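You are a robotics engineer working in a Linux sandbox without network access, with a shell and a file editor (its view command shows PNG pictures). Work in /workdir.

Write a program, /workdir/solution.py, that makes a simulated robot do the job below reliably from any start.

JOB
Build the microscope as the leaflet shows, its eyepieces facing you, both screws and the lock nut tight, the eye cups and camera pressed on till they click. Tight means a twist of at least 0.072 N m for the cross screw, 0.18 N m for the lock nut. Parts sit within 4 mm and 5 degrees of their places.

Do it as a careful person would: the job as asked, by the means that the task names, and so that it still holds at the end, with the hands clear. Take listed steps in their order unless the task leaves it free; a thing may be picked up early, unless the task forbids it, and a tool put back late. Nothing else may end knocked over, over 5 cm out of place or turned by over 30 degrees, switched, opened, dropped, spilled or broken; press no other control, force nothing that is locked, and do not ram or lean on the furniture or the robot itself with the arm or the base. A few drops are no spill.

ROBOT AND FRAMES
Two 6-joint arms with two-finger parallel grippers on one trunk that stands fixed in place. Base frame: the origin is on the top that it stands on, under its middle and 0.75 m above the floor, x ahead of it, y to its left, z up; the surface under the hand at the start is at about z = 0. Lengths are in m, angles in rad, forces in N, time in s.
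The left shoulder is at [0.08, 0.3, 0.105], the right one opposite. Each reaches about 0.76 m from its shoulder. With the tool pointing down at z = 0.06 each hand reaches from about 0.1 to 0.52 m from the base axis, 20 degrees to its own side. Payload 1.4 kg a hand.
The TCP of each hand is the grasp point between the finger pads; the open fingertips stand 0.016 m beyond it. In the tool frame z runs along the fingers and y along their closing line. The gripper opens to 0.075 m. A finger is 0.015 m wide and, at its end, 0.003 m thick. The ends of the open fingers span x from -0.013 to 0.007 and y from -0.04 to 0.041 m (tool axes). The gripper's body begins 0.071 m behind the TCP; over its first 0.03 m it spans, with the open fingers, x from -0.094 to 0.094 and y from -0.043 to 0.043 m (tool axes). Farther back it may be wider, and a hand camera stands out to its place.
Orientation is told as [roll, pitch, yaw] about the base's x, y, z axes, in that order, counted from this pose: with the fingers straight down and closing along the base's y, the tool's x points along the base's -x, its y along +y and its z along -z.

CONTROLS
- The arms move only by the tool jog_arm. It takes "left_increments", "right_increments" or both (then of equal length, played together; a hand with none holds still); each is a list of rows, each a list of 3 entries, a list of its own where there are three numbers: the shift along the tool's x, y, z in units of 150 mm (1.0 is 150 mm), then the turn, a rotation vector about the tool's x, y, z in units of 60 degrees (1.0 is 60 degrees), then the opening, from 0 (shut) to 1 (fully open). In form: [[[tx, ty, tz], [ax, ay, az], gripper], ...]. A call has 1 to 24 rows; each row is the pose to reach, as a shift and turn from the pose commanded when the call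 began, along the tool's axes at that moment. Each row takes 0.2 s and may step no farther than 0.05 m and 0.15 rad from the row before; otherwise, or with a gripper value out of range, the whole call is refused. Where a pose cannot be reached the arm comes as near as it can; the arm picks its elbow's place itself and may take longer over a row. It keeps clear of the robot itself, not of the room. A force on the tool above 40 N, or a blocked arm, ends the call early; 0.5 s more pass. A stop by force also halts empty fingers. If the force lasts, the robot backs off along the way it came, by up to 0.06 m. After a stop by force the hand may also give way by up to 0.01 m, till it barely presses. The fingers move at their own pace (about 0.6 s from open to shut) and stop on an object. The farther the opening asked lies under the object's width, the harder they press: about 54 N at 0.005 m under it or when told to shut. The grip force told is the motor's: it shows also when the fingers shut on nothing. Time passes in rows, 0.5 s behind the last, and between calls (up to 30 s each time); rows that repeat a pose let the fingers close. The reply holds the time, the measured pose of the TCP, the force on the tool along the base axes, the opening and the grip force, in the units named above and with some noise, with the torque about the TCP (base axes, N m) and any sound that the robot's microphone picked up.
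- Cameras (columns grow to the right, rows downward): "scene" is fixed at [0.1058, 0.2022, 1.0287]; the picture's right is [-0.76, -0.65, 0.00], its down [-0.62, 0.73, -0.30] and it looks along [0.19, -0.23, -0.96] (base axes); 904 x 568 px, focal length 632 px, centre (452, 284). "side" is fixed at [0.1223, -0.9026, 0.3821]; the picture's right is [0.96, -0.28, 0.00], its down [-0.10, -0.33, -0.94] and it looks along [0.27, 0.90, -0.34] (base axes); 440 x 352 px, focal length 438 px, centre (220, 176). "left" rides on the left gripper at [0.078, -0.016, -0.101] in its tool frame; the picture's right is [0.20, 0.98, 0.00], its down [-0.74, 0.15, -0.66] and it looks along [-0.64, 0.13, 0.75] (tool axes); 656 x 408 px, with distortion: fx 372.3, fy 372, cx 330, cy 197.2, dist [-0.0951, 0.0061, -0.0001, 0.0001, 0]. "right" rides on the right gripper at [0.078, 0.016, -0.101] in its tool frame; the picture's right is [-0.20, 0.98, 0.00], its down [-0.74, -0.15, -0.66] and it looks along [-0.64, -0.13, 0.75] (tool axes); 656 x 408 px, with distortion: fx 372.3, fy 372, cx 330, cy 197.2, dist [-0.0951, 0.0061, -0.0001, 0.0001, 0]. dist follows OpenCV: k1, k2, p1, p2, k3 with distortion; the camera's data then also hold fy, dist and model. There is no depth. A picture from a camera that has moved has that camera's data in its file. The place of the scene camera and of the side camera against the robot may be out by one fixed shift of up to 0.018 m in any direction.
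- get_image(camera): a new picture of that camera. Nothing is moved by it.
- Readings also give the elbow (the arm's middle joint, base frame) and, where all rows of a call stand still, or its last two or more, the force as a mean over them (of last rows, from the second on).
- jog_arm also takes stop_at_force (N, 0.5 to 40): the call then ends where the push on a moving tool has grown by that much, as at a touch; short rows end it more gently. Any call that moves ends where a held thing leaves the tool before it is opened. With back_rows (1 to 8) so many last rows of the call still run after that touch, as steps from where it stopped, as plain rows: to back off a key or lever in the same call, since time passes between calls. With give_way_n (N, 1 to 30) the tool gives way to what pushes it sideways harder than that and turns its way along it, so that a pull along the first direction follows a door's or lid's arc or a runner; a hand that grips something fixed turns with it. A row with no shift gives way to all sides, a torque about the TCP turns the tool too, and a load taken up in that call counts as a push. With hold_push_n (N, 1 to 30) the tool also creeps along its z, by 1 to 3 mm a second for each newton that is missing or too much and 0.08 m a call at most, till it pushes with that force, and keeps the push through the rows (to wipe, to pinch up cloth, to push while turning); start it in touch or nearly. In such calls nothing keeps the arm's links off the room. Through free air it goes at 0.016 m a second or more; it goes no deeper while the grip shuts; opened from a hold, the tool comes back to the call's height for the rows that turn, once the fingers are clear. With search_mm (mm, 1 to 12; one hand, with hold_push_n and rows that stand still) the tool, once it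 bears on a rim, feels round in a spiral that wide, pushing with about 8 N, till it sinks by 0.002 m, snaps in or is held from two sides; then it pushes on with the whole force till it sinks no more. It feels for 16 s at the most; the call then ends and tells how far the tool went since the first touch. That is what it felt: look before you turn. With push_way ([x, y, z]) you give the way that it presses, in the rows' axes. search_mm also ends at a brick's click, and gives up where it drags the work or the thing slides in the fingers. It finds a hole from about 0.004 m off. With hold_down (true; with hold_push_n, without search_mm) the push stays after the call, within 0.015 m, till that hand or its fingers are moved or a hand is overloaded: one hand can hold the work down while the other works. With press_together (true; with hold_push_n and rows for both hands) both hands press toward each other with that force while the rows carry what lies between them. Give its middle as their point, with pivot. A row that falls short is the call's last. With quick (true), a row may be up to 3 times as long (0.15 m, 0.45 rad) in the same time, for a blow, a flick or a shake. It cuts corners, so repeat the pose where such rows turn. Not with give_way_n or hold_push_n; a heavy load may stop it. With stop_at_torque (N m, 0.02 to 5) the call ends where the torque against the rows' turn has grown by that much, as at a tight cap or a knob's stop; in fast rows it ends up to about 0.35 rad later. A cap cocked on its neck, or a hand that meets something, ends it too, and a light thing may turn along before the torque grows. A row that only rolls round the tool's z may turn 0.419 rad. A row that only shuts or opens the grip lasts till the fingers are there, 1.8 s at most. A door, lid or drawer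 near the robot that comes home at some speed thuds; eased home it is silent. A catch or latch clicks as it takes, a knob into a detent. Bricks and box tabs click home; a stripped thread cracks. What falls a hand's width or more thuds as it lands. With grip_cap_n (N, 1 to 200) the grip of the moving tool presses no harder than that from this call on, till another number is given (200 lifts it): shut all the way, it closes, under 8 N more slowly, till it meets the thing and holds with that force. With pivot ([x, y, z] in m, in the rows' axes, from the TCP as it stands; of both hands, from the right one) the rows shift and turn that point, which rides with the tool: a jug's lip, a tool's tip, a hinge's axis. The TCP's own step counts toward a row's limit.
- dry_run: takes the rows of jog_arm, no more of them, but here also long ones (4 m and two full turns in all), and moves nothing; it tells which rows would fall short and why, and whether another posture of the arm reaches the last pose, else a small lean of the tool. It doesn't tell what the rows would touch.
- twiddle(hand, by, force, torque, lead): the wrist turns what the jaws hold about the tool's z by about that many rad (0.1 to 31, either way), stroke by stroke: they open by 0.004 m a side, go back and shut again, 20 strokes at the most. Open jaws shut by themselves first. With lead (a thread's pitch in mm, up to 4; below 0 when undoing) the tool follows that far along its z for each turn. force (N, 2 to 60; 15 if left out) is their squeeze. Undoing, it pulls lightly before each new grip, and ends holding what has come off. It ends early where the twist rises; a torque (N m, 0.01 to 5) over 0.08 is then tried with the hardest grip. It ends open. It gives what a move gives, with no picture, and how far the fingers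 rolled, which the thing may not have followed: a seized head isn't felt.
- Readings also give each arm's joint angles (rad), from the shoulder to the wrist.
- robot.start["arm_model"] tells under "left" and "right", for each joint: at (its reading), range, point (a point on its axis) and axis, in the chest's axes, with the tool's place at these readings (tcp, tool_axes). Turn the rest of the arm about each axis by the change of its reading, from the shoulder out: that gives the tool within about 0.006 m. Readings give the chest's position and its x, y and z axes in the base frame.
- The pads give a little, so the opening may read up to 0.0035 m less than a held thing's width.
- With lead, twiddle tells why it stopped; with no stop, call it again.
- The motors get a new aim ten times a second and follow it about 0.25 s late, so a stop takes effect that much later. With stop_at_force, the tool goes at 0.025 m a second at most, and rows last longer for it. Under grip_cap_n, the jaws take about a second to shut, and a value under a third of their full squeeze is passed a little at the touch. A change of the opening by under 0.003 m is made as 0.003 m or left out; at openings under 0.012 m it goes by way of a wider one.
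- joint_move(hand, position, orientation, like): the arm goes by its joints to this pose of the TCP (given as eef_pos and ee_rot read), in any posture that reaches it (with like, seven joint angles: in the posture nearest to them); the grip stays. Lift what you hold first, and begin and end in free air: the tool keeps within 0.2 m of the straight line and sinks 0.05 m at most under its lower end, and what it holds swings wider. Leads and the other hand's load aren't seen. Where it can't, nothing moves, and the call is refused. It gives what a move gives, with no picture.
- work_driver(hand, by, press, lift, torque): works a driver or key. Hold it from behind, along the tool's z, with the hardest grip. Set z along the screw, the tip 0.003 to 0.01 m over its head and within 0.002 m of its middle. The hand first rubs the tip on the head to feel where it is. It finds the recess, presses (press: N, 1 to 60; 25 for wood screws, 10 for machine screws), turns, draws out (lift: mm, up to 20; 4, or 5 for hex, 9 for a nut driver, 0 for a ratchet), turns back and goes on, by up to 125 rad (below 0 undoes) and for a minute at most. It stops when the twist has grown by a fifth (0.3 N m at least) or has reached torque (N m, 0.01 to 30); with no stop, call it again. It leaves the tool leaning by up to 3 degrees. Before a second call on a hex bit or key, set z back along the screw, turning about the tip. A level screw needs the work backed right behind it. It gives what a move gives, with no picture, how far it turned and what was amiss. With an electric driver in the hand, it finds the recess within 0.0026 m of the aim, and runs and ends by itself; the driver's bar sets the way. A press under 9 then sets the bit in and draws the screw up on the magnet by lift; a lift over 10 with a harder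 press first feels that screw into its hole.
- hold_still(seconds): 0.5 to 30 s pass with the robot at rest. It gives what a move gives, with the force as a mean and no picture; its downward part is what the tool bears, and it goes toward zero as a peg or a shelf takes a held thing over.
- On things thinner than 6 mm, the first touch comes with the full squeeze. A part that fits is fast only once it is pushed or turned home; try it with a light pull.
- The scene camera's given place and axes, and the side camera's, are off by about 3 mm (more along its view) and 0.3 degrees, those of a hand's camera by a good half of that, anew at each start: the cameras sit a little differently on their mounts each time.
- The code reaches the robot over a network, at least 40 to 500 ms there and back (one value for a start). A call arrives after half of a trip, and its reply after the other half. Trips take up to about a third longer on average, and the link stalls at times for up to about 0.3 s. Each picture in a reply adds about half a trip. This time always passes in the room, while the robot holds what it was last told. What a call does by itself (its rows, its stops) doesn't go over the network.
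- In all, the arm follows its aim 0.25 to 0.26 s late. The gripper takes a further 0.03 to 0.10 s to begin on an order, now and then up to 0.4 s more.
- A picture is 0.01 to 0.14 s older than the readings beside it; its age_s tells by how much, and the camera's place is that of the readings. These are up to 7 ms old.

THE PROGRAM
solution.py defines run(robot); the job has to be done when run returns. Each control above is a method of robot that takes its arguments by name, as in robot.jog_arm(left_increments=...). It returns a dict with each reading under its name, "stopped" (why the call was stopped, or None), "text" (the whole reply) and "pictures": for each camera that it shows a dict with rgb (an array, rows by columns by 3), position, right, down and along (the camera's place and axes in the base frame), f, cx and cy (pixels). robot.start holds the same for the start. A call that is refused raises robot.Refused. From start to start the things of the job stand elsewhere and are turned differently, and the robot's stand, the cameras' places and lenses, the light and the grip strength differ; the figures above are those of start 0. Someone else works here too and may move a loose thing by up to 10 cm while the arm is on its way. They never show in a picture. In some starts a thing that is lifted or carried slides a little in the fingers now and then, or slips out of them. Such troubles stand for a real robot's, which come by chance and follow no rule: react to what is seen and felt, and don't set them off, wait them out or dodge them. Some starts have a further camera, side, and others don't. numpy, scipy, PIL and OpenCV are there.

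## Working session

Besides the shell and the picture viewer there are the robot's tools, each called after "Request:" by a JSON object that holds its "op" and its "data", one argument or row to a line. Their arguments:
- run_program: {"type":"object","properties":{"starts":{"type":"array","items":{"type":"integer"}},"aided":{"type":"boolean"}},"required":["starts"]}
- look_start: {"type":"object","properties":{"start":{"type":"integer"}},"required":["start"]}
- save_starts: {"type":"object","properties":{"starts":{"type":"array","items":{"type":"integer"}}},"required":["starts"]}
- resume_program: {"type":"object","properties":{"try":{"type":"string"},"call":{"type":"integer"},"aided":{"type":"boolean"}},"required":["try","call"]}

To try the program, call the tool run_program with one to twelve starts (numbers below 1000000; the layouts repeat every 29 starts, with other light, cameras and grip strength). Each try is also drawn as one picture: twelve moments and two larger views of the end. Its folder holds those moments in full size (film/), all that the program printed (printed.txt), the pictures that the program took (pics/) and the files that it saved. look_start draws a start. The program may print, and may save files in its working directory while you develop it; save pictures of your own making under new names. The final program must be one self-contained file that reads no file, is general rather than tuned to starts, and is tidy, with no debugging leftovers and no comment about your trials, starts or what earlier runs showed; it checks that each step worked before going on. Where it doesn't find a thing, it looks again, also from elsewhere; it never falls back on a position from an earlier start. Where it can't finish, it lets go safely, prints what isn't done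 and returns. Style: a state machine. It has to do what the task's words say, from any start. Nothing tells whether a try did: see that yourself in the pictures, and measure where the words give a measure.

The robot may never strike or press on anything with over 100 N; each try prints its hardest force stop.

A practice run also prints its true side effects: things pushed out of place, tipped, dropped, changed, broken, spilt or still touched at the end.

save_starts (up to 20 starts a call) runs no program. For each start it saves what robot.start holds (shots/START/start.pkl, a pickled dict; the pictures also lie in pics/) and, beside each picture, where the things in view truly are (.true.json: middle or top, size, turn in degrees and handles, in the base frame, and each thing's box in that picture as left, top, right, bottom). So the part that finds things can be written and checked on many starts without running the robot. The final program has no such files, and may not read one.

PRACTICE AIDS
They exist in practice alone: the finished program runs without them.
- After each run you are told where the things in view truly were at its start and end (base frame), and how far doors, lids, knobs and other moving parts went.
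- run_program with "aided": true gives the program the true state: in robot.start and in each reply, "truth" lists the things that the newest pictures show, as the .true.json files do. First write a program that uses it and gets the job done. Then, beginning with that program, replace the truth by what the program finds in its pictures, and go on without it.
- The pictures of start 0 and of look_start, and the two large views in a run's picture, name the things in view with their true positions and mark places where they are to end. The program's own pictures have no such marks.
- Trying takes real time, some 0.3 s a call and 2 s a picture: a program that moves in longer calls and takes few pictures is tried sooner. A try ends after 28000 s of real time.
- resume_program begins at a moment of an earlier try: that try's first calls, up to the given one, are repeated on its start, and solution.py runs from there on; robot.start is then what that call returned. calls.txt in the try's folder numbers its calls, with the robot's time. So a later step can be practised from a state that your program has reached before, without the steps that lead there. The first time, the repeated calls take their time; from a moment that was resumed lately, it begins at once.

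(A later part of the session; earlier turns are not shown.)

Request:
{"op": "run_program", "data": {
  "starts": [6,8,9,11,13,18,20,26,27,28,43,46],
  "aided": true
}}

```text
start 6: the program ran to its end; ended at 2552 s after 1255 calls; force stops 0; side effects: none; picture: runs/068_start6/film.png
truly, at the start (base frame, m): microscope base middle [0.379, -0.07, 0.015], turned -86.0 degrees; stage disc middle [0.221, 0.035, 0.004], turned -7.0 degrees; stage clip middle [0.19, -0.134, 0.009], turned 15.0 degrees; stage clip middle [0.275, -0.287, 0.009], turned -27.0 degrees; upright column middle [0.476, 0.104, 0.089], turned -91.0 degrees; long spacer middle [0.605, 0.171, 0.035], turned 175.0 degrees; ring lamp middle [0.392, 0.11, 0.01], turned 180.0 degrees; short spacer middle [0.464, 0.326, 0.01], turned 93.0 degrees; focus arm middle [0.286, 0.23, 0.025], turned -170.0 degrees; zoom barrel middle [0.48, -0.221, 0.051], turned -94.0 degrees; binocular head middle [0.466, -0.345, 0.031], turned -90.0 degrees; eyepiece middle [0.353, -0.348, 0.022], turned -5.0 degrees; eyepiece middle [0.218, -0.079, 0.022], turned 99.0 degrees; camera tube middle [0.57, -0.381, 0.021], turned 155.0 degrees; cross screw middle [0.357, -0.203, 0.004], turned 30.0 degrees; cross screw middle [0.362, -0.255, 0.004], turned -76.0 degrees
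truly, at the end (base frame, m): microscope base middle [0.38, -0.07, 0.015], turned -86.0 degrees; stage clip middle [0.365, -0.037, 0.027], turned -114.0 degrees; stage clip middle [0.369, -0.104, 0.027], turned 122.0 degrees; upright column middle [0.44, -0.066, 0.107], turned -86.0 degrees; long spacer middle [0.44, -0.066, 0.061], turned 93.0 degrees; ring lamp middle [0.38, -0.07, 0.106], turned -87.0 degrees; short spacer middle [0.44, -0.066, 0.126], turned 93.0 degrees; focus arm middle [0.387, -0.069, 0.161], turned -87.0 degrees; zoom barrel middle [0.351, -0.071, 0.159], turned -76.0 degrees; binocular head middle [0.34, -0.072, 0.231], turned -88.0 degrees; eyepiece middle [0.304, -0.042, 0.253], turned 53.0 degrees; eyepiece middle [0.307, -0.104, 0.253], turned -59.0 degrees; camera tube middle [0.365, -0.071, 0.258], turned -172.0 degrees; lock nut middle [0.44, -0.066, 0.194], turned 94.0 degrees; eye cup middle [0.289, -0.043, 0.268], turned 69.0 degrees; eye cup middle [0.291, -0.105, 0.268], turned -101.0 degrees
The microscope is built.

start 8: the program ran to its end; ended at 2452 s after 1433 calls; force stops 0; side effects: none; picture: runs/068_start8/film.png
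truly, at the start (base frame, m): microscope base middle [0.348, -0.067, 0.015], turned -90.0 degrees; stage disc middle [0.148, 0.076, 0.004], turned -178.0 degrees; stage clip middle [0.211, -0.023, 0.009], turned -64.0 degrees; stage clip middle [0.269, 0.065, 0.009], turned -94.0 degrees; upright column middle [0.485, 0.076, 0.089], turned -85.0 degrees; long spacer middle [0.451, 0.273, 0.035], turned 26.0 degrees; ring lamp middle [0.392, 0.11, 0.01], turned 180.0 degrees; short spacer middle [0.482, 0.216, 0.01], turned -178.0 degrees; focus arm middle [0.307, 0.188, 0.025], turned 180.0 degrees; zoom barrel middle [0.439, -0.245, 0.051], turned -95.0 degrees; binocular head middle [0.467, -0.352, 0.031], turned -90.0 degrees; eyepiece middle [0.631, -0.353, 0.022], turned -108.0 degrees; eyepiece middle [0.283, -0.276, 0.022], turned -53.0 degrees; camera tube middle [0.165, -0.354, 0.021], turned -74.0 degrees; cross screw middle [0.146, 0.01, 0.004], turned -8.0 degrees; cross screw middle [0.138, -0.141, 0.004], turned -71.0 degrees
truly, at the end (base frame, m): microscope base middle [0.349, -0.067, 0.015], turned -90.0 degrees; stage disc middle [0.32, -0.066, 0.022], turned 152.0 degrees; stage clip middle [0.337, -0.033, 0.027], turned -118.0 degrees; stage clip middle [0.337, -0.1, 0.027], turned 116.0 degrees; upright column middle [0.41, -0.067, 0.107], turned -90.0 degrees; long spacer middle [0.41, -0.067, 0.061], turned -90.0 degrees; ring lamp middle [0.35, -0.067, 0.106], turned -90.0 degrees; short spacer middle [0.41, -0.067, 0.126], turned -90.0 degrees; focus arm middle [0.357, -0.067, 0.161], turned -90.0 degrees; zoom barrel middle [0.32, -0.067, 0.159], turned -65.0 degrees; binocular head middle [0.31, -0.067, 0.231], turned -90.0 degrees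; eyepiece middle [0.275, -0.098, 0.253], turned -79.0 degrees; eyepiece middle [0.275, -0.037, 0.253], turned 11.0 degrees; camera tube middle [0.335, -0.067, 0.258], turned 32.0 degrees; cross screw middle [0.41, -0.035, 0.02], turned 15.0 degrees; lock nut middle [0.41, -0.067, 0.194], turned 60.0 degrees
The microscope is built.

start 9: the program ran to its end; ended at 2392 s after 1249 calls; force stops 0; side effects: none; picture: runs/068_start9/film.png
truly, at the start (base frame, m): microscope base middle [0.314, -0.09, 0.015], turned -92.0 degrees; stage disc middle [0.121, -0.059, 0.004], turned 124.0 degrees; stage clip middle [0.011, -0.2, 0.009], turned -94.0 degrees; stage clip middle [0.354, -0.218, 0.009], turned 117.0 degrees; upright column middle [0.544, 0.269, 0.089], turned 177.0 degrees; long spacer middle [0.475, 0.174, 0.035], turned 71.0 degrees; ring lamp middle [0.349, 0.152, 0.01], turned -166.0 degrees; short spacer middle [0.359, 0.277, 0.01], turned 104.0 degrees; focus arm middle [0.209, 0.214, 0.025], turned -163.0 degrees; zoom barrel middle [0.418, -0.255, 0.051], turned -95.0 degrees; binocular head middle [0.545, -0.384, 0.031], turned 171.0 degrees; eyepiece middle [0.157, -0.368, 0.022], turned 18.0 degrees; eyepiece middle [0.384, -0.322, 0.022], turned -122.0 degrees; camera tube middle [0.154, -0.155, 0.021], turned -28.0 degrees; cross screw middle [0.209, -0.349, 0.004], turned -177.0 degrees; cross screw middle [0.042, -0.104, 0.004], turned -72.0 degrees
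truly, at the end (base frame, m): microscope base middle [0.314, -0.09, 0.015], turned -93.0 degrees; stage disc middle [0.284, -0.088, 0.022], turned 91.0 degrees; stage clip middle [0.303, -0.056, 0.027], turned -120.0 degrees; upright column middle [0.374, -0.093, 0.107], turned -93.0 degrees; long spacer middle [0.374, -0.093, 0.061], turned 88.0 degrees; ring lamp middle [0.315, -0.09, 0.106], turned -93.0 degrees; short spacer middle [0.374, -0.093, 0.126], turned 88.0 degrees; focus arm middle [0.322, -0.09, 0.161], turned -93.0 degrees; zoom barrel middle [0.285, -0.089, 0.159], turned -53.0 degrees; binocular head middle [0.274, -0.088, 0.231], turned -92.0 degrees; eyepiece middle [0.238, -0.118, 0.253], turned 0.0 degrees; eyepiece middle [0.241, -0.056, 0.253], turned -59.0 degrees; camera tube middle [0.299, -0.089, 0.258], turned 31.0 degrees; lock nut middle [0.374, -0.093, 0.194], turned -176.0 degrees; eye cup middle [0.226, -0.055, 0.268], turned -134.0 degrees; eye cup middle [0.223, -0.117, 0.268], turned -124.0 degrees
The microscope is built.

start 11: the program ran to its end; ended at 2601 s after 1648 calls; force stops 0; side effects: none; picture: runs/068_start11/film.png
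truly, at the start (base frame, m): microscope base middle [0.366, -0.37, 0.015], turned -91.0 degrees; stage disc middle [0.192, -0.194, 0.004], turned 3.0 degrees; stage clip middle [0.415, -0.616, 0.009], turned -93.0 degrees; stage clip middle [0.274, -0.487, 0.009], turned -107.0 degrees; upright column middle [0.588, -0.064, 0.089], turned 53.0 degrees; long spacer middle [0.391, -0.068, 0.035], turned 8.0 degrees; ring lamp middle [0.438, -0.186, 0.01], turned -173.0 degrees; short spacer middle [0.493, -0.031, 0.01], turned -118.0 degrees; focus arm middle [0.29, -0.101, 0.025], turned -175.0 degrees; zoom barrel middle [0.392, -0.536, 0.051], turned 16.0 degrees; binocular head middle [0.55, -0.69, 0.031], turned -36.0 degrees; eyepiece middle [0.156, -0.639, 0.022], turned 72.0 degrees; eyepiece middle [0.372, -0.611, 0.022], turned -16.0 degrees; camera tube middle [0.298, -0.672, 0.021], turned 78.0 degrees; cross screw middle [0.295, -0.566, 0.004], turned 152.0 degrees; cross screw middle [0.496, -0.541, 0.004], turned -27.0 degrees
truly, at the end (base frame, m): microscope base middle [0.367, -0.37, 0.015], turned -90.0 degrees; stage disc middle [0.337, -0.37, 0.022], turned -42.0 degrees; stage clip middle [0.354, -0.404, 0.027], turned 117.0 degrees; stage clip middle [0.355, -0.337, 0.027], turned -118.0 degrees; upright column middle [0.427, -0.371, 0.107], turned -90.0 degrees; long spacer middle [0.427, -0.371, 0.061], turned -91.0 degrees; ring lamp middle [0.368, -0.371, 0.106], turned -90.0 degrees; short spacer middle [0.427, -0.371, 0.126], turned -90.0 degrees; focus arm middle [0.375, -0.37, 0.161], turned -90.0 degrees; zoom barrel middle [0.338, -0.37, 0.159], turned 30.0 degrees; binocular head middle [0.327, -0.37, 0.231], turned -89.0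 degrees; eyepiece middle [0.292, -0.34, 0.253], turned 125.0 degrees; eyepiece middle [0.293, -0.402, 0.253], turned -3.0 degrees; camera tube middle [0.352, -0.37, 0.258], turned 123.0 degrees; cross screw middle [0.427, -0.402, 0.02], turned -167.0 degrees; cross screw middle [0.427, -0.338, 0.02], turned 51.0 degrees
The microscope is built.

start 13: the program ran to its end; ended at 4477 s after 2134 calls; force stops 0; side effects: none; picture: runs/068_start13/film.png
truly, at the start (base frame, m): microscope base middle [0.358, -0.201, 0.015], turned -93.0 degrees; stage disc middle [0.14, -0.161, 0.004], turned 52.0 degrees; stage clip middle [0.263, 0.142, 0.009], turned 92.0 degrees; stage clip middle [0.218, -0.386, 0.009], turned -160.0 degrees; upright column middle [0.48, -0.001, 0.089], turned -98.0 degrees; long spacer middle [0.325, 0.14, 0.035], turned -141.0 degrees; ring lamp middle [0.385, 0.008, 0.01], turned -176.0 degrees; short spacer middle [0.463, 0.157, 0.01], turned 118.0 degrees; focus arm middle [0.244, -0.042, 0.025], turned 110.0 degrees; zoom barrel middle [0.573, -0.48, 0.051], turned 155.0 degrees; binocular head middle [0.464, -0.44, 0.031], turned -95.0 degrees; eyepiece middle [0.331, -0.342, 0.022], turned 54.0 degrees; eyepiece middle [0.288, -0.456, 0.022], turned -165.0 degrees; camera tube middle [0.218, -0.194, 0.021], turned -62.0 degrees; cross screw middle [0.386, -0.329, 0.004], turned -11.0 degrees; cross screw middle [0.495, -0.168, 0.004], turned 84.0 degrees
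truly, at the end (base frame, m): microscope base middle [0.358, -0.201, 0.015], turned -93.0 degrees; stage disc middle [0.328, -0.2, 0.022], turned 34.0 degrees; stage clip middle [0.343, -0.234, 0.027], turned 115.0 degrees; stage clip middle [0.347, -0.167, 0.027], turned -121.0 degrees; upright column middle [0.481, -0.125, 0.025], turned -39.0 degrees; long spacer middle [0.374, -0.235, 0.041], turned 177.0 degrees; ring lamp middle [0.385, 0.008, 0.01], turned -176.0 degrees; short spacer middle [0.463, 0.157, 0.01], turned 118.0 degrees; focus arm middle [0.244, -0.042, 0.025], turned 110.0 degrees; zoom barrel middle [0.573, -0.48, 0.051], turned 155.0 degrees; binocular head middle [0.464, -0.44, 0.031], turned -95.0 degrees; eyepiece middle [0.373, -0.387, 0.022], turned 44.0 degrees; eyepiece middle [0.288, -0.456, 0.022], turned -165.0 degrees; camera tube middle [0.218, -0.194, 0.021], turned -62.0 degrees; lock nut middle [0.221, 0.066, 0.009], turned -25.0 degrees; eye cup middle [0.147, -0.323, 0.008], turned 93.0 degrees
Stopped because no long spacer is found.
Not done: the long spacer, the ring lamp, the short spacer, the focus arm, the lock nut, the zoom barrel, the binocular head, the left eyepiece, the right eyepiece, the left eye cup, the right eye cup, the camera tube, the camera.

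start 18: the program ran to its end; ended at 6218 s after 3204 calls; force stops 0; side effects: none; picture: runs/068_start18/film.png
truly, at the start (base frame, m): microscope base middle [0.404, -0.386, 0.015], turned 0.0 degrees; stage disc middle [0.084, -0.133, 0.004], turned -143.0 degrees; stage clip middle [0.164, -0.38, 0.009], turned -149.0 degrees; stage clip middle [0.144, -0.311, 0.009], turned 146.0 degrees; upright column middle [0.476, -0.051, 0.089], turned 85.0 degrees; long spacer middle [0.568, -0.106, 0.035], turned 41.0 degrees; ring lamp middle [0.383, -0.164, 0.01], turned -178.0 degrees; short spacer middle [0.208, -0.298, 0.01], turned 53.0 degrees; focus arm middle [0.261, -0.094, 0.025], turned 174.0 degrees; zoom barrel middle [0.483, -0.567, 0.051], turned -104.0 degrees; binocular head middle [0.587, -0.69, 0.031], turned 59.0 degrees; eyepiece middle [0.34, -0.542, 0.022], turned 28.0 degrees; eyepiece middle [0.278, -0.565, 0.022], turned -134.0 degrees; camera tube middle [0.475, -0.64, 0.021], turned 98.0 degrees; cross screw middle [0.428, -0.631, 0.004], turned 32.0 degrees; cross screw middle [0.149, -0.47, 0.004], turned 14.0 degrees
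truly, at the end (base frame, m): microscope base middle [0.371, -0.391, 0.015], turned -77.0 degrees; stage clip middle [0.351, -0.362, 0.027], turned -104.0 degrees; stage clip middle [0.367, -0.427, 0.027], turned 131.0 degrees; upright column middle [0.429, -0.377, 0.107], turned -77.0 degrees; long spacer middle [0.429, -0.377, 0.061], turned -77.0 degrees; ring lamp middle [0.371, -0.391, 0.106], turned -77.0 degrees; short spacer middle [0.43, -0.377, 0.126], turned 103.0 degrees; focus arm middle [0.378, -0.389, 0.161], turned -77.0 degrees; zoom barrel middle [0.342, -0.397, 0.159], turned -90.0 degrees; binocular head middle [0.332, -0.4, 0.231], turned -78.0 degrees; eyepiece middle [0.305, -0.438, 0.253], turned -115.0 degrees; eyepiece middle [0.292, -0.377, 0.253], turned -113.0 degrees; camera tube middle [0.475, -0.64, 0.021], turned 98.0 degrees; lock nut middle [0.429, -0.377, 0.194], turned 61.0 degrees; eye cup middle [0.402, -0.181, 0.016], turned -82.0 degrees; eye cup middle [0.277, -0.381, 0.268], turned -107.0 degrees

start 20: the program ran to its end; ended at 2274 s after 1115 calls; force stops 0; side effects: none; picture: runs/068_start20/film.png
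truly, at the start (base frame, m): microscope base middle [0.362, -0.49, 0.015], turned -90.0 degrees; stage disc middle [0.224, -0.342, 0.004], turned 130.0 degrees; stage clip middle [0.497, -0.492, 0.009], turned -27.0 degrees; stage clip middle [0.095, -0.5, 0.009], turned 131.0 degrees; upright column middle [0.498, -0.187, 0.089], turned -34.0 degrees; long spacer middle [0.491, -0.297, 0.035], turned 136.0 degrees; ring lamp middle [0.392, -0.29, 0.01], turned 180.0 degrees; short spacer middle [0.363, -0.152, 0.01], turned -120.0 degrees; focus arm middle [0.184, -0.192, 0.025], turned -3.0 degrees; zoom barrel middle [0.334, -0.776, 0.051], turned 1.0 degrees; binocular head middle [0.507, -0.803, 0.031], turned 21.0 degrees; eyepiece middle [0.314, -0.333, 0.022], turned 70.0 degrees; eyepiece middle [0.072, -0.587, 0.022], turned 18.0 degrees; camera tube middle [0.136, -0.642, 0.021], turned -97.0 degrees; cross screw middle [0.246, -0.424, 0.004], turned -70.0 degrees; cross screw middle [0.455, -0.674, 0.004], turned -57.0 degrees
truly, at the end (base frame, m): microscope base middle [0.362, -0.49, 0.015], turned -90.0 degrees; stage disc middle [0.332, -0.49, 0.022], turned 129.0 degrees; stage clip middle [0.349, -0.524, 0.027], turned 118.0 degrees; stage clip middle [0.349, -0.456, 0.027], turned -118.0 degrees; upright column middle [0.422, -0.49, 0.107], turned -90.0 degrees; long spacer middle [0.422, -0.49, 0.061], turned 90.0 degrees; ring lamp middle [0.362, -0.49, 0.106], turned -90.0 degrees; short spacer middle [0.422, -0.49, 0.126], turned 90.0 degrees; focus arm middle [0.369, -0.49, 0.161], turned -90.0 degrees; zoom barrel middle [0.332, -0.49, 0.159], turned 27.0 degrees; binocular head middle [0.19, -0.453, 0.041], turned -58.0 degrees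; eyepiece middle [0.314, -0.333, 0.022], turned 70.0 degrees; eyepiece middle [0.072, -0.587, 0.022], turned 18.0 degrees; camera tube middle [0.136, -0.642, 0.021], turned -97.0 degrees; lock nut middle [0.422, -0.49, 0.194], turned -67.0 degrees; eye cup middle [0.394, -0.649, 0.008], turned 45.0 degrees
Stopped because the binocular head is not in its place.
Not done: the binocular head, the left eyepiece, the right eyepiece, the left eye cup, the right eye cup, the camera tube, the camera.

start 26: the program ran to its end; ended at 2654 s after 1695 calls; force stops 0; side effects: none; picture: runs/068_start26/film.png
truly, at the start (base frame, m): microscope base middle [0.406, -0.078, 0.015], turned -83.0 degrees; stage disc middle [0.165, 0.166, 0.004], turned -124.0 degrees; stage clip middle [0.165, 0.051, 0.009], turned -139.0 degrees; stage clip middle [0.219, 0.009, 0.009], turned 60.0 degrees; upright column middle [0.554, 0.183, 0.089], turned -118.0 degrees; long spacer middle [0.625, 0.282, 0.035], turned 152.0 degrees; ring lamp middle [0.392, 0.11, 0.01], turned 180.0 degrees; short spacer middle [0.454, 0.25, 0.01], turned 87.0 degrees; focus arm middle [0.307, 0.188, 0.025], turned 180.0 degrees; zoom barrel middle [0.473, -0.221, 0.051], turned -93.0 degrees; binocular head middle [0.449, -0.336, 0.031], turned -87.0 degrees; eyepiece middle [0.084, -0.077, 0.022], turned -96.0 degrees; eyepiece middle [0.595, -0.414, 0.022], turned 74.0 degrees; camera tube middle [0.284, -0.225, 0.021], turned 156.0 degrees; cross screw middle [0.156, -0.235, 0.004], turned 127.0 degrees; cross screw middle [0.415, -0.263, 0.004], turned -100.0 degrees
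truly, at the end (base frame, m): microscope base middle [0.408, -0.078, 0.015], turned -84.0 degrees; stage disc middle [0.378, -0.081, 0.022], turned -59.0 degrees; stage clip middle [0.392, -0.046, 0.027], turned -112.0 degrees; upright column middle [0.468, -0.072, 0.107], turned -84.0 degrees; long spacer middle [0.468, -0.072, 0.061], turned 96.0 degrees; ring lamp middle [0.409, -0.078, 0.106], turned -84.0 degrees; focus arm middle [0.416, -0.077, 0.161], turned -84.0 degrees; zoom barrel middle [0.379, -0.081, 0.159], turned -71.0 degrees; binocular head middle [0.369, -0.082, 0.231], turned -83.0 degrees; eyepiece middle [0.33, -0.055, 0.253], turned -109.0 degrees; eyepiece middle [0.338, -0.117, 0.253], turned -175.0 degrees; camera tube middle [0.394, -0.079, 0.258], turned -121.0 degrees; lock nut middle [0.468, -0.072, 0.194], turned 37.0 degrees; eye cup middle [0.315, -0.057, 0.268], turned -87.0 degrees; eye cup middle [0.323, -0.119, 0.268], turned -139.0 degrees; video camera middle [0.394, -0.079, 0.294], turned 98.0 degrees
The microscope is built.

start 27: the program ran to its end; ended at 3216 s after 1770 calls; force stops 0; side effects: none; picture: runs/068_start27/film.png
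truly, at the start (base frame, m): microscope base middle [0.378, -0.268, 0.015], turned -92.0 degrees; stage disc middle [0.174, 0.021, 0.004], turned 128.0 degrees; stage clip middle [0.279, -0.158, 0.009], turned 178.0 degrees; stage clip middle [0.11, -0.449, 0.009], turned -147.0 degrees; upright column middle [0.485, -0.122, 0.089], turned -101.0 degrees; long spacer middle [0.164, -0.184, 0.035], turned 43.0 degrees; ring lamp middle [0.388, -0.041, 0.01], turned -179.0 degrees; short spacer middle [0.654, -0.006, 0.01], turned 88.0 degrees; focus arm middle [0.278, -0.014, 0.025], turned -170.0 degrees; zoom barrel middle [0.468, -0.489, 0.051], turned 94.0 degrees; binocular head middle [0.57, -0.612, 0.031], turned 63.0 degrees; eyepiece middle [0.247, -0.479, 0.022], turned 112.0 degrees; eyepiece middle [0.344, -0.538, 0.022], turned 129.0 degrees; camera tube middle [0.304, -0.418, 0.021], turned -114.0 degrees; cross screw middle [0.241, -0.327, 0.004], turned -168.0 degrees; cross screw middle [0.28, -0.548, 0.004], turned 113.0 degrees
truly, at the end (base frame, m): microscope base middle [0.379, -0.268, 0.015], turned -92.0 degrees; stage disc middle [0.348, -0.268, 0.022], turned 66.0 degrees; stage clip middle [0.367, -0.234, 0.027], turned -120.0 degrees; stage clip middle [0.365, -0.301, 0.027], turned 114.0 degrees; upright column middle [0.439, -0.271, 0.107], turned -92.0 degrees; long spacer middle [0.439, -0.271, 0.061], turned -92.0 degrees; ring lamp middle [0.379, -0.269, 0.106], turned -92.0 degrees; short spacer middle [0.439, -0.271, 0.126], turned 88.0 degrees; focus arm middle [0.386, -0.269, 0.161], turned -92.0 degrees; zoom barrel middle [0.349, -0.268, 0.159], turned 1.0 degrees; binocular head middle [0.339, -0.267, 0.231], turned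 -92.0 degrees; eyepiece middle [0.305, -0.235, 0.253], turned -172.0 degrees; eyepiece middle [0.303, -0.297, 0.253], turned 167.0 degrees; camera tube middle [0.364, -0.268, 0.258], turned -72.0 degrees; cross screw middle [0.437, -0.302, 0.02], turned -173.0 degrees; lock nut middle [0.439, -0.271, 0.194], turned -26.0 degrees
The microscope is built.

start 28: the program ran to its end; ended at 2313 s after 1325 calls; force stops 0; side effects: none; picture: runs/068_start28/film.png
truly, at the start (base frame, m): microscope base middle [0.389, -0.368, 0.015], turned -91.0 degrees; stage disc middle [0.224, -0.288, 0.004], turned -8.0 degrees; stage clip middle [0.137, -0.103, 0.009], turned 29.0 degrees; stage clip middle [0.142, -0.407, 0.009], turned 154.0 degrees; upright column middle [0.481, -0.186, 0.089], turned -83.0 degrees; long spacer middle [0.561, -0.128, 0.035], turned -164.0 degrees; ring lamp middle [0.392, -0.19, 0.01], turned 180.0 degrees; short spacer middle [0.397, -0.041, 0.01], turned 176.0 degrees; focus arm middle [0.307, -0.112, 0.025], turned 180.0 degrees; zoom barrel middle [0.466, -0.515, 0.051], turned -104.0 degrees; binocular head middle [0.613, -0.696, 0.031], turned 79.0 degrees; eyepiece middle [0.428, -0.645, 0.022], turned 177.0 degrees; eyepiece middle [0.08, -0.523, 0.022], turned -90.0 degrees; camera tube middle [0.393, -0.529, 0.021], turned -151.0 degrees; cross screw middle [0.11, -0.569, 0.004], turned 55.0 degrees; lock nut middle [0.139, -0.24, 0.009], turned 79.0 degrees
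truly, at the end (base frame, m): microscope base middle [0.389, -0.368, 0.015], turned -91.0 degrees; stage disc middle [0.359, -0.367, 0.022], turned -10.0 degrees; stage clip middle [0.377, -0.335, 0.027], turned -118.0 degrees; stage clip middle [0.375, -0.402, 0.027], turned 117.0 degrees; upright column middle [0.449, -0.37, 0.107], turned 89.0 degrees; long spacer middle [0.449, -0.37, 0.061], turned -91.0 degrees; ring lamp middle [0.389, -0.369, 0.106], turned -91.0 degrees; short spacer middle [0.449, -0.37, 0.126], turned 89.0 degrees; focus arm middle [0.396, -0.369, 0.161], turned -91.0 degrees; zoom barrel middle [0.359, -0.368, 0.159], turned -93.0 degrees; binocular head middle [0.349, -0.367, 0.231], turned -92.0 degrees; eyepiece middle [0.313, -0.397, 0.253], turned -171.0 degrees; eyepiece middle [0.315, -0.335, 0.253], turned -18.0 degrees; camera tube middle [0.374, -0.368, 0.258], turned -169.0 degrees; cross screw middle [0.449, -0.338, 0.02], turned 47.0 degrees; lock nut middle [0.449, -0.37, 0.194], turned -143.0 degrees
The microscope is built.

start 43: the program ran to its end; ended at 2495 s after 1444 calls; force stops 0; side effects: none; picture: runs/068_start43/film.png
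truly, at the start (base frame, m): microscope base middle [0.316, -0.081, 0.015], turned -89.0 degrees; stage disc middle [0.082, 0.15, 0.004], turned -56.0 degrees; stage clip middle [0.122, -0.151, 0.009], turned 87.0 degrees; upright column middle [0.431, 0.103, 0.089], turned 73.0 degrees; long spacer middle [0.416, 0.205, 0.035], turned 126.0 degrees; ring lamp middle [0.316, 0.102, 0.01], turned 180.0 degrees; short spacer middle [0.345, 0.257, 0.01], turned 152.0 degrees; focus arm middle [0.206, 0.202, 0.025], turned 14.0 degrees; zoom barrel middle [0.427, -0.225, 0.051], turned -107.0 degrees; binocular head middle [0.505, -0.373, 0.031], turned 28.0 degrees; eyepiece middle [0.182, -0.085, 0.022], turned 2.0 degrees; eyepiece middle [0.388, -0.345, 0.022], turned -117.0 degrees; camera tube middle [0.247, -0.315, 0.021], turned 122.0 degrees; cross screw middle [0.242, 0.03, 0.004], turned 166.0 degrees; cross screw middle [0.171, 0.033, 0.004], turned -92.0 degrees; lock nut middle [0.093, -0.002, 0.009], turned -103.0 degrees
truly, at the end (base frame, m): microscope base middle [0.317, -0.081, 0.015], turned -89.0 degrees; stage disc middle [0.286, -0.082, 0.022], turned 21.0 degrees; stage clip middle [0.303, -0.047, 0.027], turned -116.0 degrees; upright column middle [0.377, -0.079, 0.107], turned 91.0 degrees; long spacer middle [0.377, -0.079, 0.061], turned 92.0 degrees; ring lamp middle [0.318, -0.081, 0.106], turned -89.0 degrees; short spacer middle [0.377, -0.079, 0.126], turned -89.0 degrees; focus arm middle [0.324, -0.081, 0.161], turned -89.0 degrees; zoom barrel middle [0.288, -0.082, 0.159], turned -75.0 degrees; binocular head middle [0.277, -0.082, 0.231], turned -90.0 degrees; eyepiece middle [0.242, -0.113, 0.253], turned 143.0 degrees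; eyepiece middle [0.243, -0.051, 0.253], turned -62.0 degrees; camera tube middle [0.302, -0.082, 0.258], turned -117.0 degrees; cross screw middle [0.378, -0.111, 0.02], turned 27.0 degrees; cross screw middle [0.376, -0.047, 0.02], turned 56.0 degrees; lock nut middle [0.377, -0.079, 0.194], turned 129.0 degrees
The microscope is built.

start 46: the program ran to its end; ended at 2576 s after 1412 calls; force stops 0; side effects: none; picture: runs/068_start46/film.png
truly, at the start (base frame, m): microscope base middle [0.362, -0.49, 0.015], turned -90.0 degrees; stage disc middle [0.196, -0.291, 0.004], turned 1.0 degrees; stage clip middle [0.2, -0.362, 0.009], turned -134.0 degrees; stage clip middle [0.222, -0.464, 0.009], turned -84.0 degrees; upright column middle [0.475, -0.218, 0.089], turned 0.0 degrees; long spacer middle [0.649, -0.213, 0.035], turned -177.0 degrees; ring lamp middle [0.394, -0.325, 0.01], turned -108.0 degrees; short spacer middle [0.517, -0.131, 0.01], turned -118.0 degrees; focus arm middle [0.359, -0.138, 0.025], turned -99.0 degrees; zoom barrel middle [0.478, -0.63, 0.051], turned -84.0 degrees; binocular head middle [0.466, -0.745, 0.031], turned -90.0 degrees; eyepiece middle [0.387, -0.645, 0.022], turned -65.0 degrees; eyepiece middle [0.086, -0.589, 0.022], turned -127.0 degrees; camera tube middle [0.157, -0.62, 0.021], turned -101.0 degrees; cross screw middle [0.296, -0.599, 0.004], turned 142.0 degrees; cross screw middle [0.497, -0.56, 0.004], turned -43.0 degrees
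truly, at the end (base frame, m): microscope base middle [0.362, -0.49, 0.015], turned -90.0 degrees; stage disc middle [0.332, -0.49, 0.022], turned -14.0 degrees; stage clip middle [0.349, -0.524, 0.027], turned 117.0 degrees; stage clip middle [0.349, -0.457, 0.027], turned -118.0 degrees; upright column middle [0.422, -0.49, 0.107], turned -90.0 degrees; long spacer middle [0.422, -0.49, 0.061], turned 90.0 degrees; ring lamp middle [0.363, -0.49, 0.106], turned -90.0 degrees; short spacer middle [0.422, -0.491, 0.126], turned 90.0 degrees; focus arm middle [0.37, -0.49, 0.161], turned -90.0 degrees; zoom barrel middle [0.333, -0.49, 0.159], turned -70.0 degrees; binocular head middle [0.322, -0.49, 0.231], turned -91.0 degrees; eyepiece middle [0.287, -0.52, 0.253], turned -96.0 degrees; eyepiece middle [0.288, -0.458, 0.253], turned -85.0 degrees; camera tube middle [0.157, -0.62, 0.021], turned -101.0 degrees; cross screw middle [0.422, -0.458, 0.02], turned 30.0 degrees; lock nut middle [0.422, -0.49, 0.194], turned 85.0 degrees
Stopped because there is no way to get at the right eye cup.
Not done: the right eye cup, the camera tube, the camera.
```

```bash
cd /workdir; cat tr.sh; W=150 ./tr.sh 068 2>&1 | cut -c1-170 | head -150
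```

```text
#!/bin/sh
# tr.sh RUN [starts]: troubles only
r=$(printf %03d $1); shift
for d in $( [ $# -gt 0 ] && for s in "$@"; do echo runs/${r}_start$s; done || ls -d runs/${r}_start* ); do printf "== %s: " ${d#*start}
grep -E "TROUBLE|thud|Traceback|passed its limit|would meet|blocked" $d/log.txt | sed -E 's/ +! stopped.*passed its limit at ([0-9]+).*/ FORCE\1/; s/ +! .*would meet the (robot|other).*/ MEET-\1/; s/ +! .*heard:/ /; s/TROUBLE (the )?//; s/is not in its place/LOST/' | awk '{k=$0; sub(/^[0-9]+ +/,"",k); if(k!=p) printf "%s | ", $0; p=k}' | cut -c1-${W:-900}; echo; done
./tr.sh: line 3: printf: 068: invalid octal number
== 0: grep: runs/006_start0/log.txt: No such file or directory
```

```bash
cd /workdir; W=900 ./tr.sh 68 2>&1
```

```text
== 11: 180 stage clip LOST | 1576 camera does not go in | 

== 13: 218 screw LOST | 443 hand does not come to the screw | 749 long spacer LOST | 1213 no long spacer is found | 

== 18: 170 column has moved | 221 hand does not come to the screw | 1338 right arm does not reach | 1430 left eye cup does not go in | 1442 eye cup LOST | 2153 no eye cup is found | 

== 20: 1047 binocular head LOST | 

== 26: 77 stage disc is not home | 823 ring lamp does not go in | 833 there is no way to get at the ring lamp | 933 ring lamp is not home | 989 short spacer LOST | 1525 camera tube LOST | 1623 camera is not home | 

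== 27: 57 stage disc is not home | 835 ring lamp LOST | 912 ring lamp is not home | 1294 binocular head does not come down on the table | 1494 right eye cup does not go in | 1506 eye cup LOST | 

== 28: 969 eyepiece LOST | 

== 43: 66 stage disc is not home | 132 hand does not come to the stage clip | 198 camera LOST | 416 screw LOST | 1440 binocular head LOST | 

== 46: 199 binocular head LOST | 243 right arm does not reach | 773 long spacer LOST | 1345 there is no way to get at the right eye cup | 

== 6: 
== 8: 581 long spacer has moved | 1187 binocular head LOST | 

== 9: 
```

```bash
cd /workdir; cat lg.sh; awk '$1>=190 && $1<=800' runs/068_start13/log.txt | grep -v "^[0-9]* *look" | cut -c1-190 | head -120
```

```text
#!/bin/sh
# lg.sh RUN [width] [start] [from call] [to call]: the log without look lines, strokes thinned
grep -v -e '  look' -e '   patch' -e '   review' -e 'next=take' -e 'next=set_down' -e 'next=fit' -e next=check -e next=accept -e next=recover -e '   leaflet' -e nudged -e '   T ' -e ' probe' -e 'held up' /workdir/runs/$(printf %03d $1)_start${3:-*}/log.txt | awk -v f=${4:-0} -v t=${5:-99999} '(($1+0>=f && $1+0<=t) || $1+0==0) && (!/  stroke/ || n++%15==0)' | sed 's/; the commanded pose is now the measured one//; s/== checkpoint/==/' | cut -c1-${2:-200}
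190 seen [0.2 0.2 -3.3|0.1 -0.1 -0.1] [2.3 -0.6 2.1] 1.35
192 seen [0.2 0.2 -3.5|0.0 -0.3 0.0] [1.2 0.9 0.2] 2.5
195 == checkpoint column next=check t=278 cpu=33
196 result 0.9336 129.6 [-0.1 -0.1 -0.5|-0.3 -0.0 0.3] [0.3 0.3 0.6|0.1 0.1 0.2]
199 result 0.682 243.7 [-0.2 -0.1 -0.3|-0.3 0.0 0.2] [0.2 0.2 0.3|0.1 0.1 0.2]
199 == checkpoint column next=accept t=286 cpu=34
199 == checkpoint left screw next=plan t=286 cpu=34
199 == checkpoint left screw next=fetch t=286 cpu=34
199 swing 60 60
199 errand left screw screw False r c0.5 l72 w9 h-9 z17 r c0.6 l72 w9 h30 z17 [0.4 -0.36]
199 == checkpoint left screw next=take t=286 cpu=39
202    review screw 1.819 1.869
204   nudged camera 0.4555 0.7118 [-0.0 1.7 0.0|0.0 0.0 3.6]
207 grip screw 0.0078 [-0.0 -0.2 -0.1|-0.0 -0.2 0.3]
208 == checkpoint left screw next=set_down t=305 cpu=41
210 load screw [0.1 0.0 0.1|0.0 0.2 -0.0]
212 put screw [0.0 0.7 0.8|-0.1 0.2 -0.1]
216 == checkpoint left screw next=plan t=314 cpu=41
216 == checkpoint left screw next=fetch t=314 cpu=41
216 swing 60 60
216 errand left screw screw True r c0.8 l39 w9 h30 z25 r c2.8 l39 w9 h-48^ z25 b1.6 [0.42 -0.173]
216 == checkpoint left screw next=take t=314 cpu=46
218   nudged camera 0.4403 0.8011 [-0.2 -1.2 0.0|-0.0 -0.0 -1.4]
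218    review screw -0.09984 0
218 TROUBLE the screw is not in its place
218 == checkpoint left screw next=recover t=322 cpu=46
220    review eyepiece 1.62 1.67
220    review eyepiece -0.1951 -0.1451
220    patch [376 106] 32.9 0.6642 eyepiece 1.79
220    patch [348 126] 11.36 0.6763 screw 0.05
220    patch [386 266] 4.695 0.7244 screw 0.00
220    patch [263 213] 4.543 0.7274 screw 0.00
220    patch [524 33] 3.065 0.613 screw 0.00
220    patch [432 285] 3.617 0.7233 screw 0.00
220    patch [324 239] 2.904 0.7259 screw 0.00
226    review wooden block 1.3 1.35
226    review screw -0.479 0
226    patch [377 305] 8.848 0.6523 screw -0.34
226    patch [305 245] 2.702 0.6755 screw 0.00
226    patch [13 261] 2.862 0.7649 screw 0.00
226    patch [261 78] 2.223 0.7028 screw 0.00
226    patch [292 170] 1.679 0.6856 screw -0.32
228    patch [337 154] 13.79 0.6845 screw 0.00
228    patch [259 267] 9.598 0.7472 screw 1.50
228    patch [395 232] 7.298 0.7022 screw 0.00
228    patch [177 8] 5.95 0.6611 screw 0.00
228    patch [191 30] 4.762 0.6669 screw 0.00
228    patch [281 295] 4.528 0.7546 screw 0.00
228    patch [648 196] 2.296 0.6368 screw 0.00
228    patch [228 82] 2.352 0.6791 screw 0.00
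228    patch [246 106] 2.054 0.6846 screw 0.00
228    patch [634 164] 1.886 0.6286 screw 0.00
228    patch [7 238] 1.975 0.8061 screw 0.00
228    patch [337 179] 8.239 0.6938 screw 0.00
228 == checkpoint left screw next=plan t=344 cpu=51
228 == checkpoint left screw next=fetch t=344 cpu=51
228 swing 60 60
228 errand left screw screw False r c2.8 l33 w19 h-90^ z10 r c2.9 l33 w19 h-78^ z10 [0.315 -0.335]
228 == checkpoint left screw next=take t=344 cpu=54
231   nudged binocular head 0.5033 0.7351 [-0.6 0.1 0.1|0.0 -0.0 -0.1]
236 grip screw 0.0182 [0.4 0.1 0.5|0.2 0.0 0.0]
237 == checkpoint left screw next=set_down t=366 cpu=55
239   nudged eyepiece 0.09355 0.7084 [0.0 -0.8 0.0|0.0 0.0 -0.0]
239 load screw [-0.8 -0.0 -0.7|0.0 -0.1 -0.0]
241 put screw [0.9 -1.0 0.5|0.1 0.3 -0.1]
245 == checkpoint left screw next=plan t=374 cpu=55
245 == checkpoint left screw next=fetch t=374 cpu=55
245 swing 60 60
245 errand left screw screw True r c1.0 l39 w9 h30 z25 r c2.8 l39 w9 h-48^ z25 b1.6 [0.42 -0.173]
245 == checkpoint left screw next=take t=374 cpu=58
247   nudged camera 0.4861 0.8324 [-0.0 1.6 -0.0|0.0 0.0 -0.4]
247    review screw 1.736 1.786
256    held up [-0.41 0.996 0.209]
258 grip screw 0.0077 [0.4 -0.6 -0.2|-0.2 -0.3 -0.0]
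259 == checkpoint left screw next=fit t=394 cpu=60
262 load screw 0 [-0.4 0.0 0.2|0.0 0.3 0.0]
270    held up [0.863 0.548 0.617]
275    held up [1.18 0.771 0.968]
279 hover [-0.1 0.2 17.4|0.2 0.3 -0.2] [0.5 0.4 0.5|0.5 0.5 0.5] [-0.9 -0.3 -1.4]
280 probe [-0.0 -0.0 -5.3|0.3 0.3 -0.2] [-0.1 0.4 3]
281 seen [-0.0 -0.4 -5.1|0.3 0.2 -0.3] [-0.1 0.4 3] 12.25
283 seen [0.8 -0.6 -7.9|-0.1 0.1 -0.0] [-0.3 -1.3 -0.6] 10
286 == checkpoint left screw next=check t=424 cpu=62
287 result 0.8826 10.36 [0.2 -0.0 4.9|-0.0 0.1 -0.0] [0.8 0.8 1.5|2.0 2.0 0.1]
287 == checkpoint left screw next=turn t=424 cpu=63
296    held up [1.68 1.97 -2.64]
301    held up [-2.06 -1.41 2.31]
304   stroke 5 0.0077 [-6.6 6.7 0] [0.03 -0.06 0.1] [2.3 -1.3 1.0|0.1 0.6 -0.5]
306   stroke 4.863 0.0077 [-9.6 7.9 0.1] [0.03 -0.06 0.05] [2.9 -1.4 1.8|-0.4 0.6 -0.4]
307   missed True [2.42 -0.459 3.28] None
316   stroke 4.863 0.0077 [-8.3 7.8 -0.2] [-0.05 -0.12 0.06] [1.1 -0.6 1.7|0.5 0.1 -0.4]
318   stroke 4.727 0.0077 [-7.2 5.9 -0.3] [0.01 -0.11 0.07] [-0.3 -0.3 1.9|0.5 -0.0 -0.1]
320   stroke 4.59 0.0077 [4.9 -4.4 1.6] [0.04 -0.08 0.09] [0.2 0.3 1.1|-0.1 0.1 -0.2]
322   stroke 4.454 0.0077 [-9.5 6.8 0.3] [-0.07 -0.01 0.03] [2.0 -0.0 1.3|0.1 0.8 -0.4]
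324   stroke 4.317 0.0077 [-9.5 5.8 -0.9] [0.01 0.01 0.06] [2.2 0.2 2.2|-0.2 0.7 -0.2]
326   stroke 4.181 0.0077 [-8.9 7.1 0.6] [-0.07 -0.03 0.05] [2.2 -0.2 2.1|-0.0 0.8 -0.2]
328   stroke 4.044 0.0077 [-8.5 7.2 0.2] [0.03 0.02 0.07] [2.8 -0.2 1.7|-0.2 0.5 -0.1]
330   stroke 3.907 0.0077 [-8.2 6.3 0.7] [0 -0.05 0.05] [0.5 0.1 1.7|0.1 0.2 -0.2]
332   stroke 3.771 0.0077 [-8.2 6 0.3] [-0.03 -0.06 0.06] [2.9 -0.3 2.7|0.0 0.9 -0.0]
334   stroke 3.634 0.0077 [-7.9 5.3 -0.3] [0.02 -0.07 0.09] [1.3 -0.3 2.3|0.1 0.8 -0.2]
336   stroke 3.498 0.0077 [-9.2 6.5 -0.2] [0.1 -0.07 0.07] [2.8 0.1 1.5|-0.2 0.7 -0.4]
338   stroke 3.361 0.0077 [-8.8 6.5 -0.5] [0.01 -0.05 0.05] [2.0 -0.5 2.3|-0.2 0.9 -0.4]
340   stroke 3.225 0.0077 [-9.1 6.6 -0.6] [-0.05 0.05 0.03] [0.9 -0.7 2.2|-0.2 0.4 -0.1]
342   stroke 3.088 0.0077 [-11.2 8.7 0.1] [0.09 -0.1 0.16] [2.1 0.1 1.8|-0.1 0.7 -0.2]
344   stroke 2.951 0.0077 [-8.4 6.4 -1] [0.06 -0.05 0.07] [2.4 -0.5 1.8|0.0 0.6 -0.1]
346   stroke 2.815 0.0077 [-9.3 8.3 -0.1] [0.11 -0.12 0.1] [1.9 -0.1 2.0|-0.2 0.7 -0.2]
348   stroke 2.678 0.0077 [-9.4 6.9 -0.3] [-0.02 -0.08 0.09] [0.9 -0.6 2.2|0.2 0.5 -0.1]
350   stroke 2.542 0.0077 [-1.7 1.5 -0.4] [-0.01 0.02 0.06] [0.3 -1.4 2.3|0.1 0.5 -0.1]
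352   stroke 2.405 0.0077 [-8.9 6 -0.4] [-0.01 -0.02 0.09] [1.0 -0.8 2.2|0.0 0.5 0.0]
354   stroke 2.269 0.0077 [9.9 -6.9 2.7] [0.21 0.03 0.1] [0.2 -1.0 2.2|0.1 0.2 -0.1]
356   stroke 2.132 0.0077 [-9 5.6 0.2] [-0.01 -0.04 0] [1.3 -0.3 1.6|0.0 0.4 -0.1]
358   stroke 1.995 0.0077 [-8 7.4 -0.7] [-0.01 -0.13 0.08] [2.3 -0.3 1.9|0.3 0.8 -0.3]
360   stroke 1.859 0.0077 [6.5 -4.4 1.6] [0.05 -0.08 0.05] [0.7 -0.5 1.6|0.1 0.5 -0.4]
362   stroke 1.722 0.0077 [-9 7.6 -0.5] [-0.05 -0.02 0.09] [1.4 -0.5 1.9|-0.1 0.4 -0.3]
364   stroke 1.586 0.0077 [6.6 -6.5 0.4] [0.15 -0.04 0.07] [2.0 0.7 1.6|0.1 0.6 -0.1]
366   stroke 1.449 0.0077 [-8.4 7.5 0.3] [-0.03 -0.04 0.09] [1.6 0.2 2.4|0.0 0.6 0.0]
368   stroke 1.313 0.0077 [-9.7 7.5 -0.4] [-0.09 -0.06 0.05] [1.9 -0.4 2.1|-0.2 0.8 -0.4]
370   stroke 1.176 0.0077 [7.8 -6.6 0.7] [0.17 0.02 0.08] [1.3 -0.4 1.6|0.1 0.4 -0.3]
372   stroke 1.039 0.0077 [-8.6 6 -0.4] [-0.02 -0.09 0.07] [1.6 -0.8 2.3|0.0 0.6 -0.2]
374   stroke 0.9028 0.0077 [-8.8 7.2 -0.9] [-0.05 -0.08 0.05] [2.4 -0.4 2.7|-0.1 0.9 -0.3]
```

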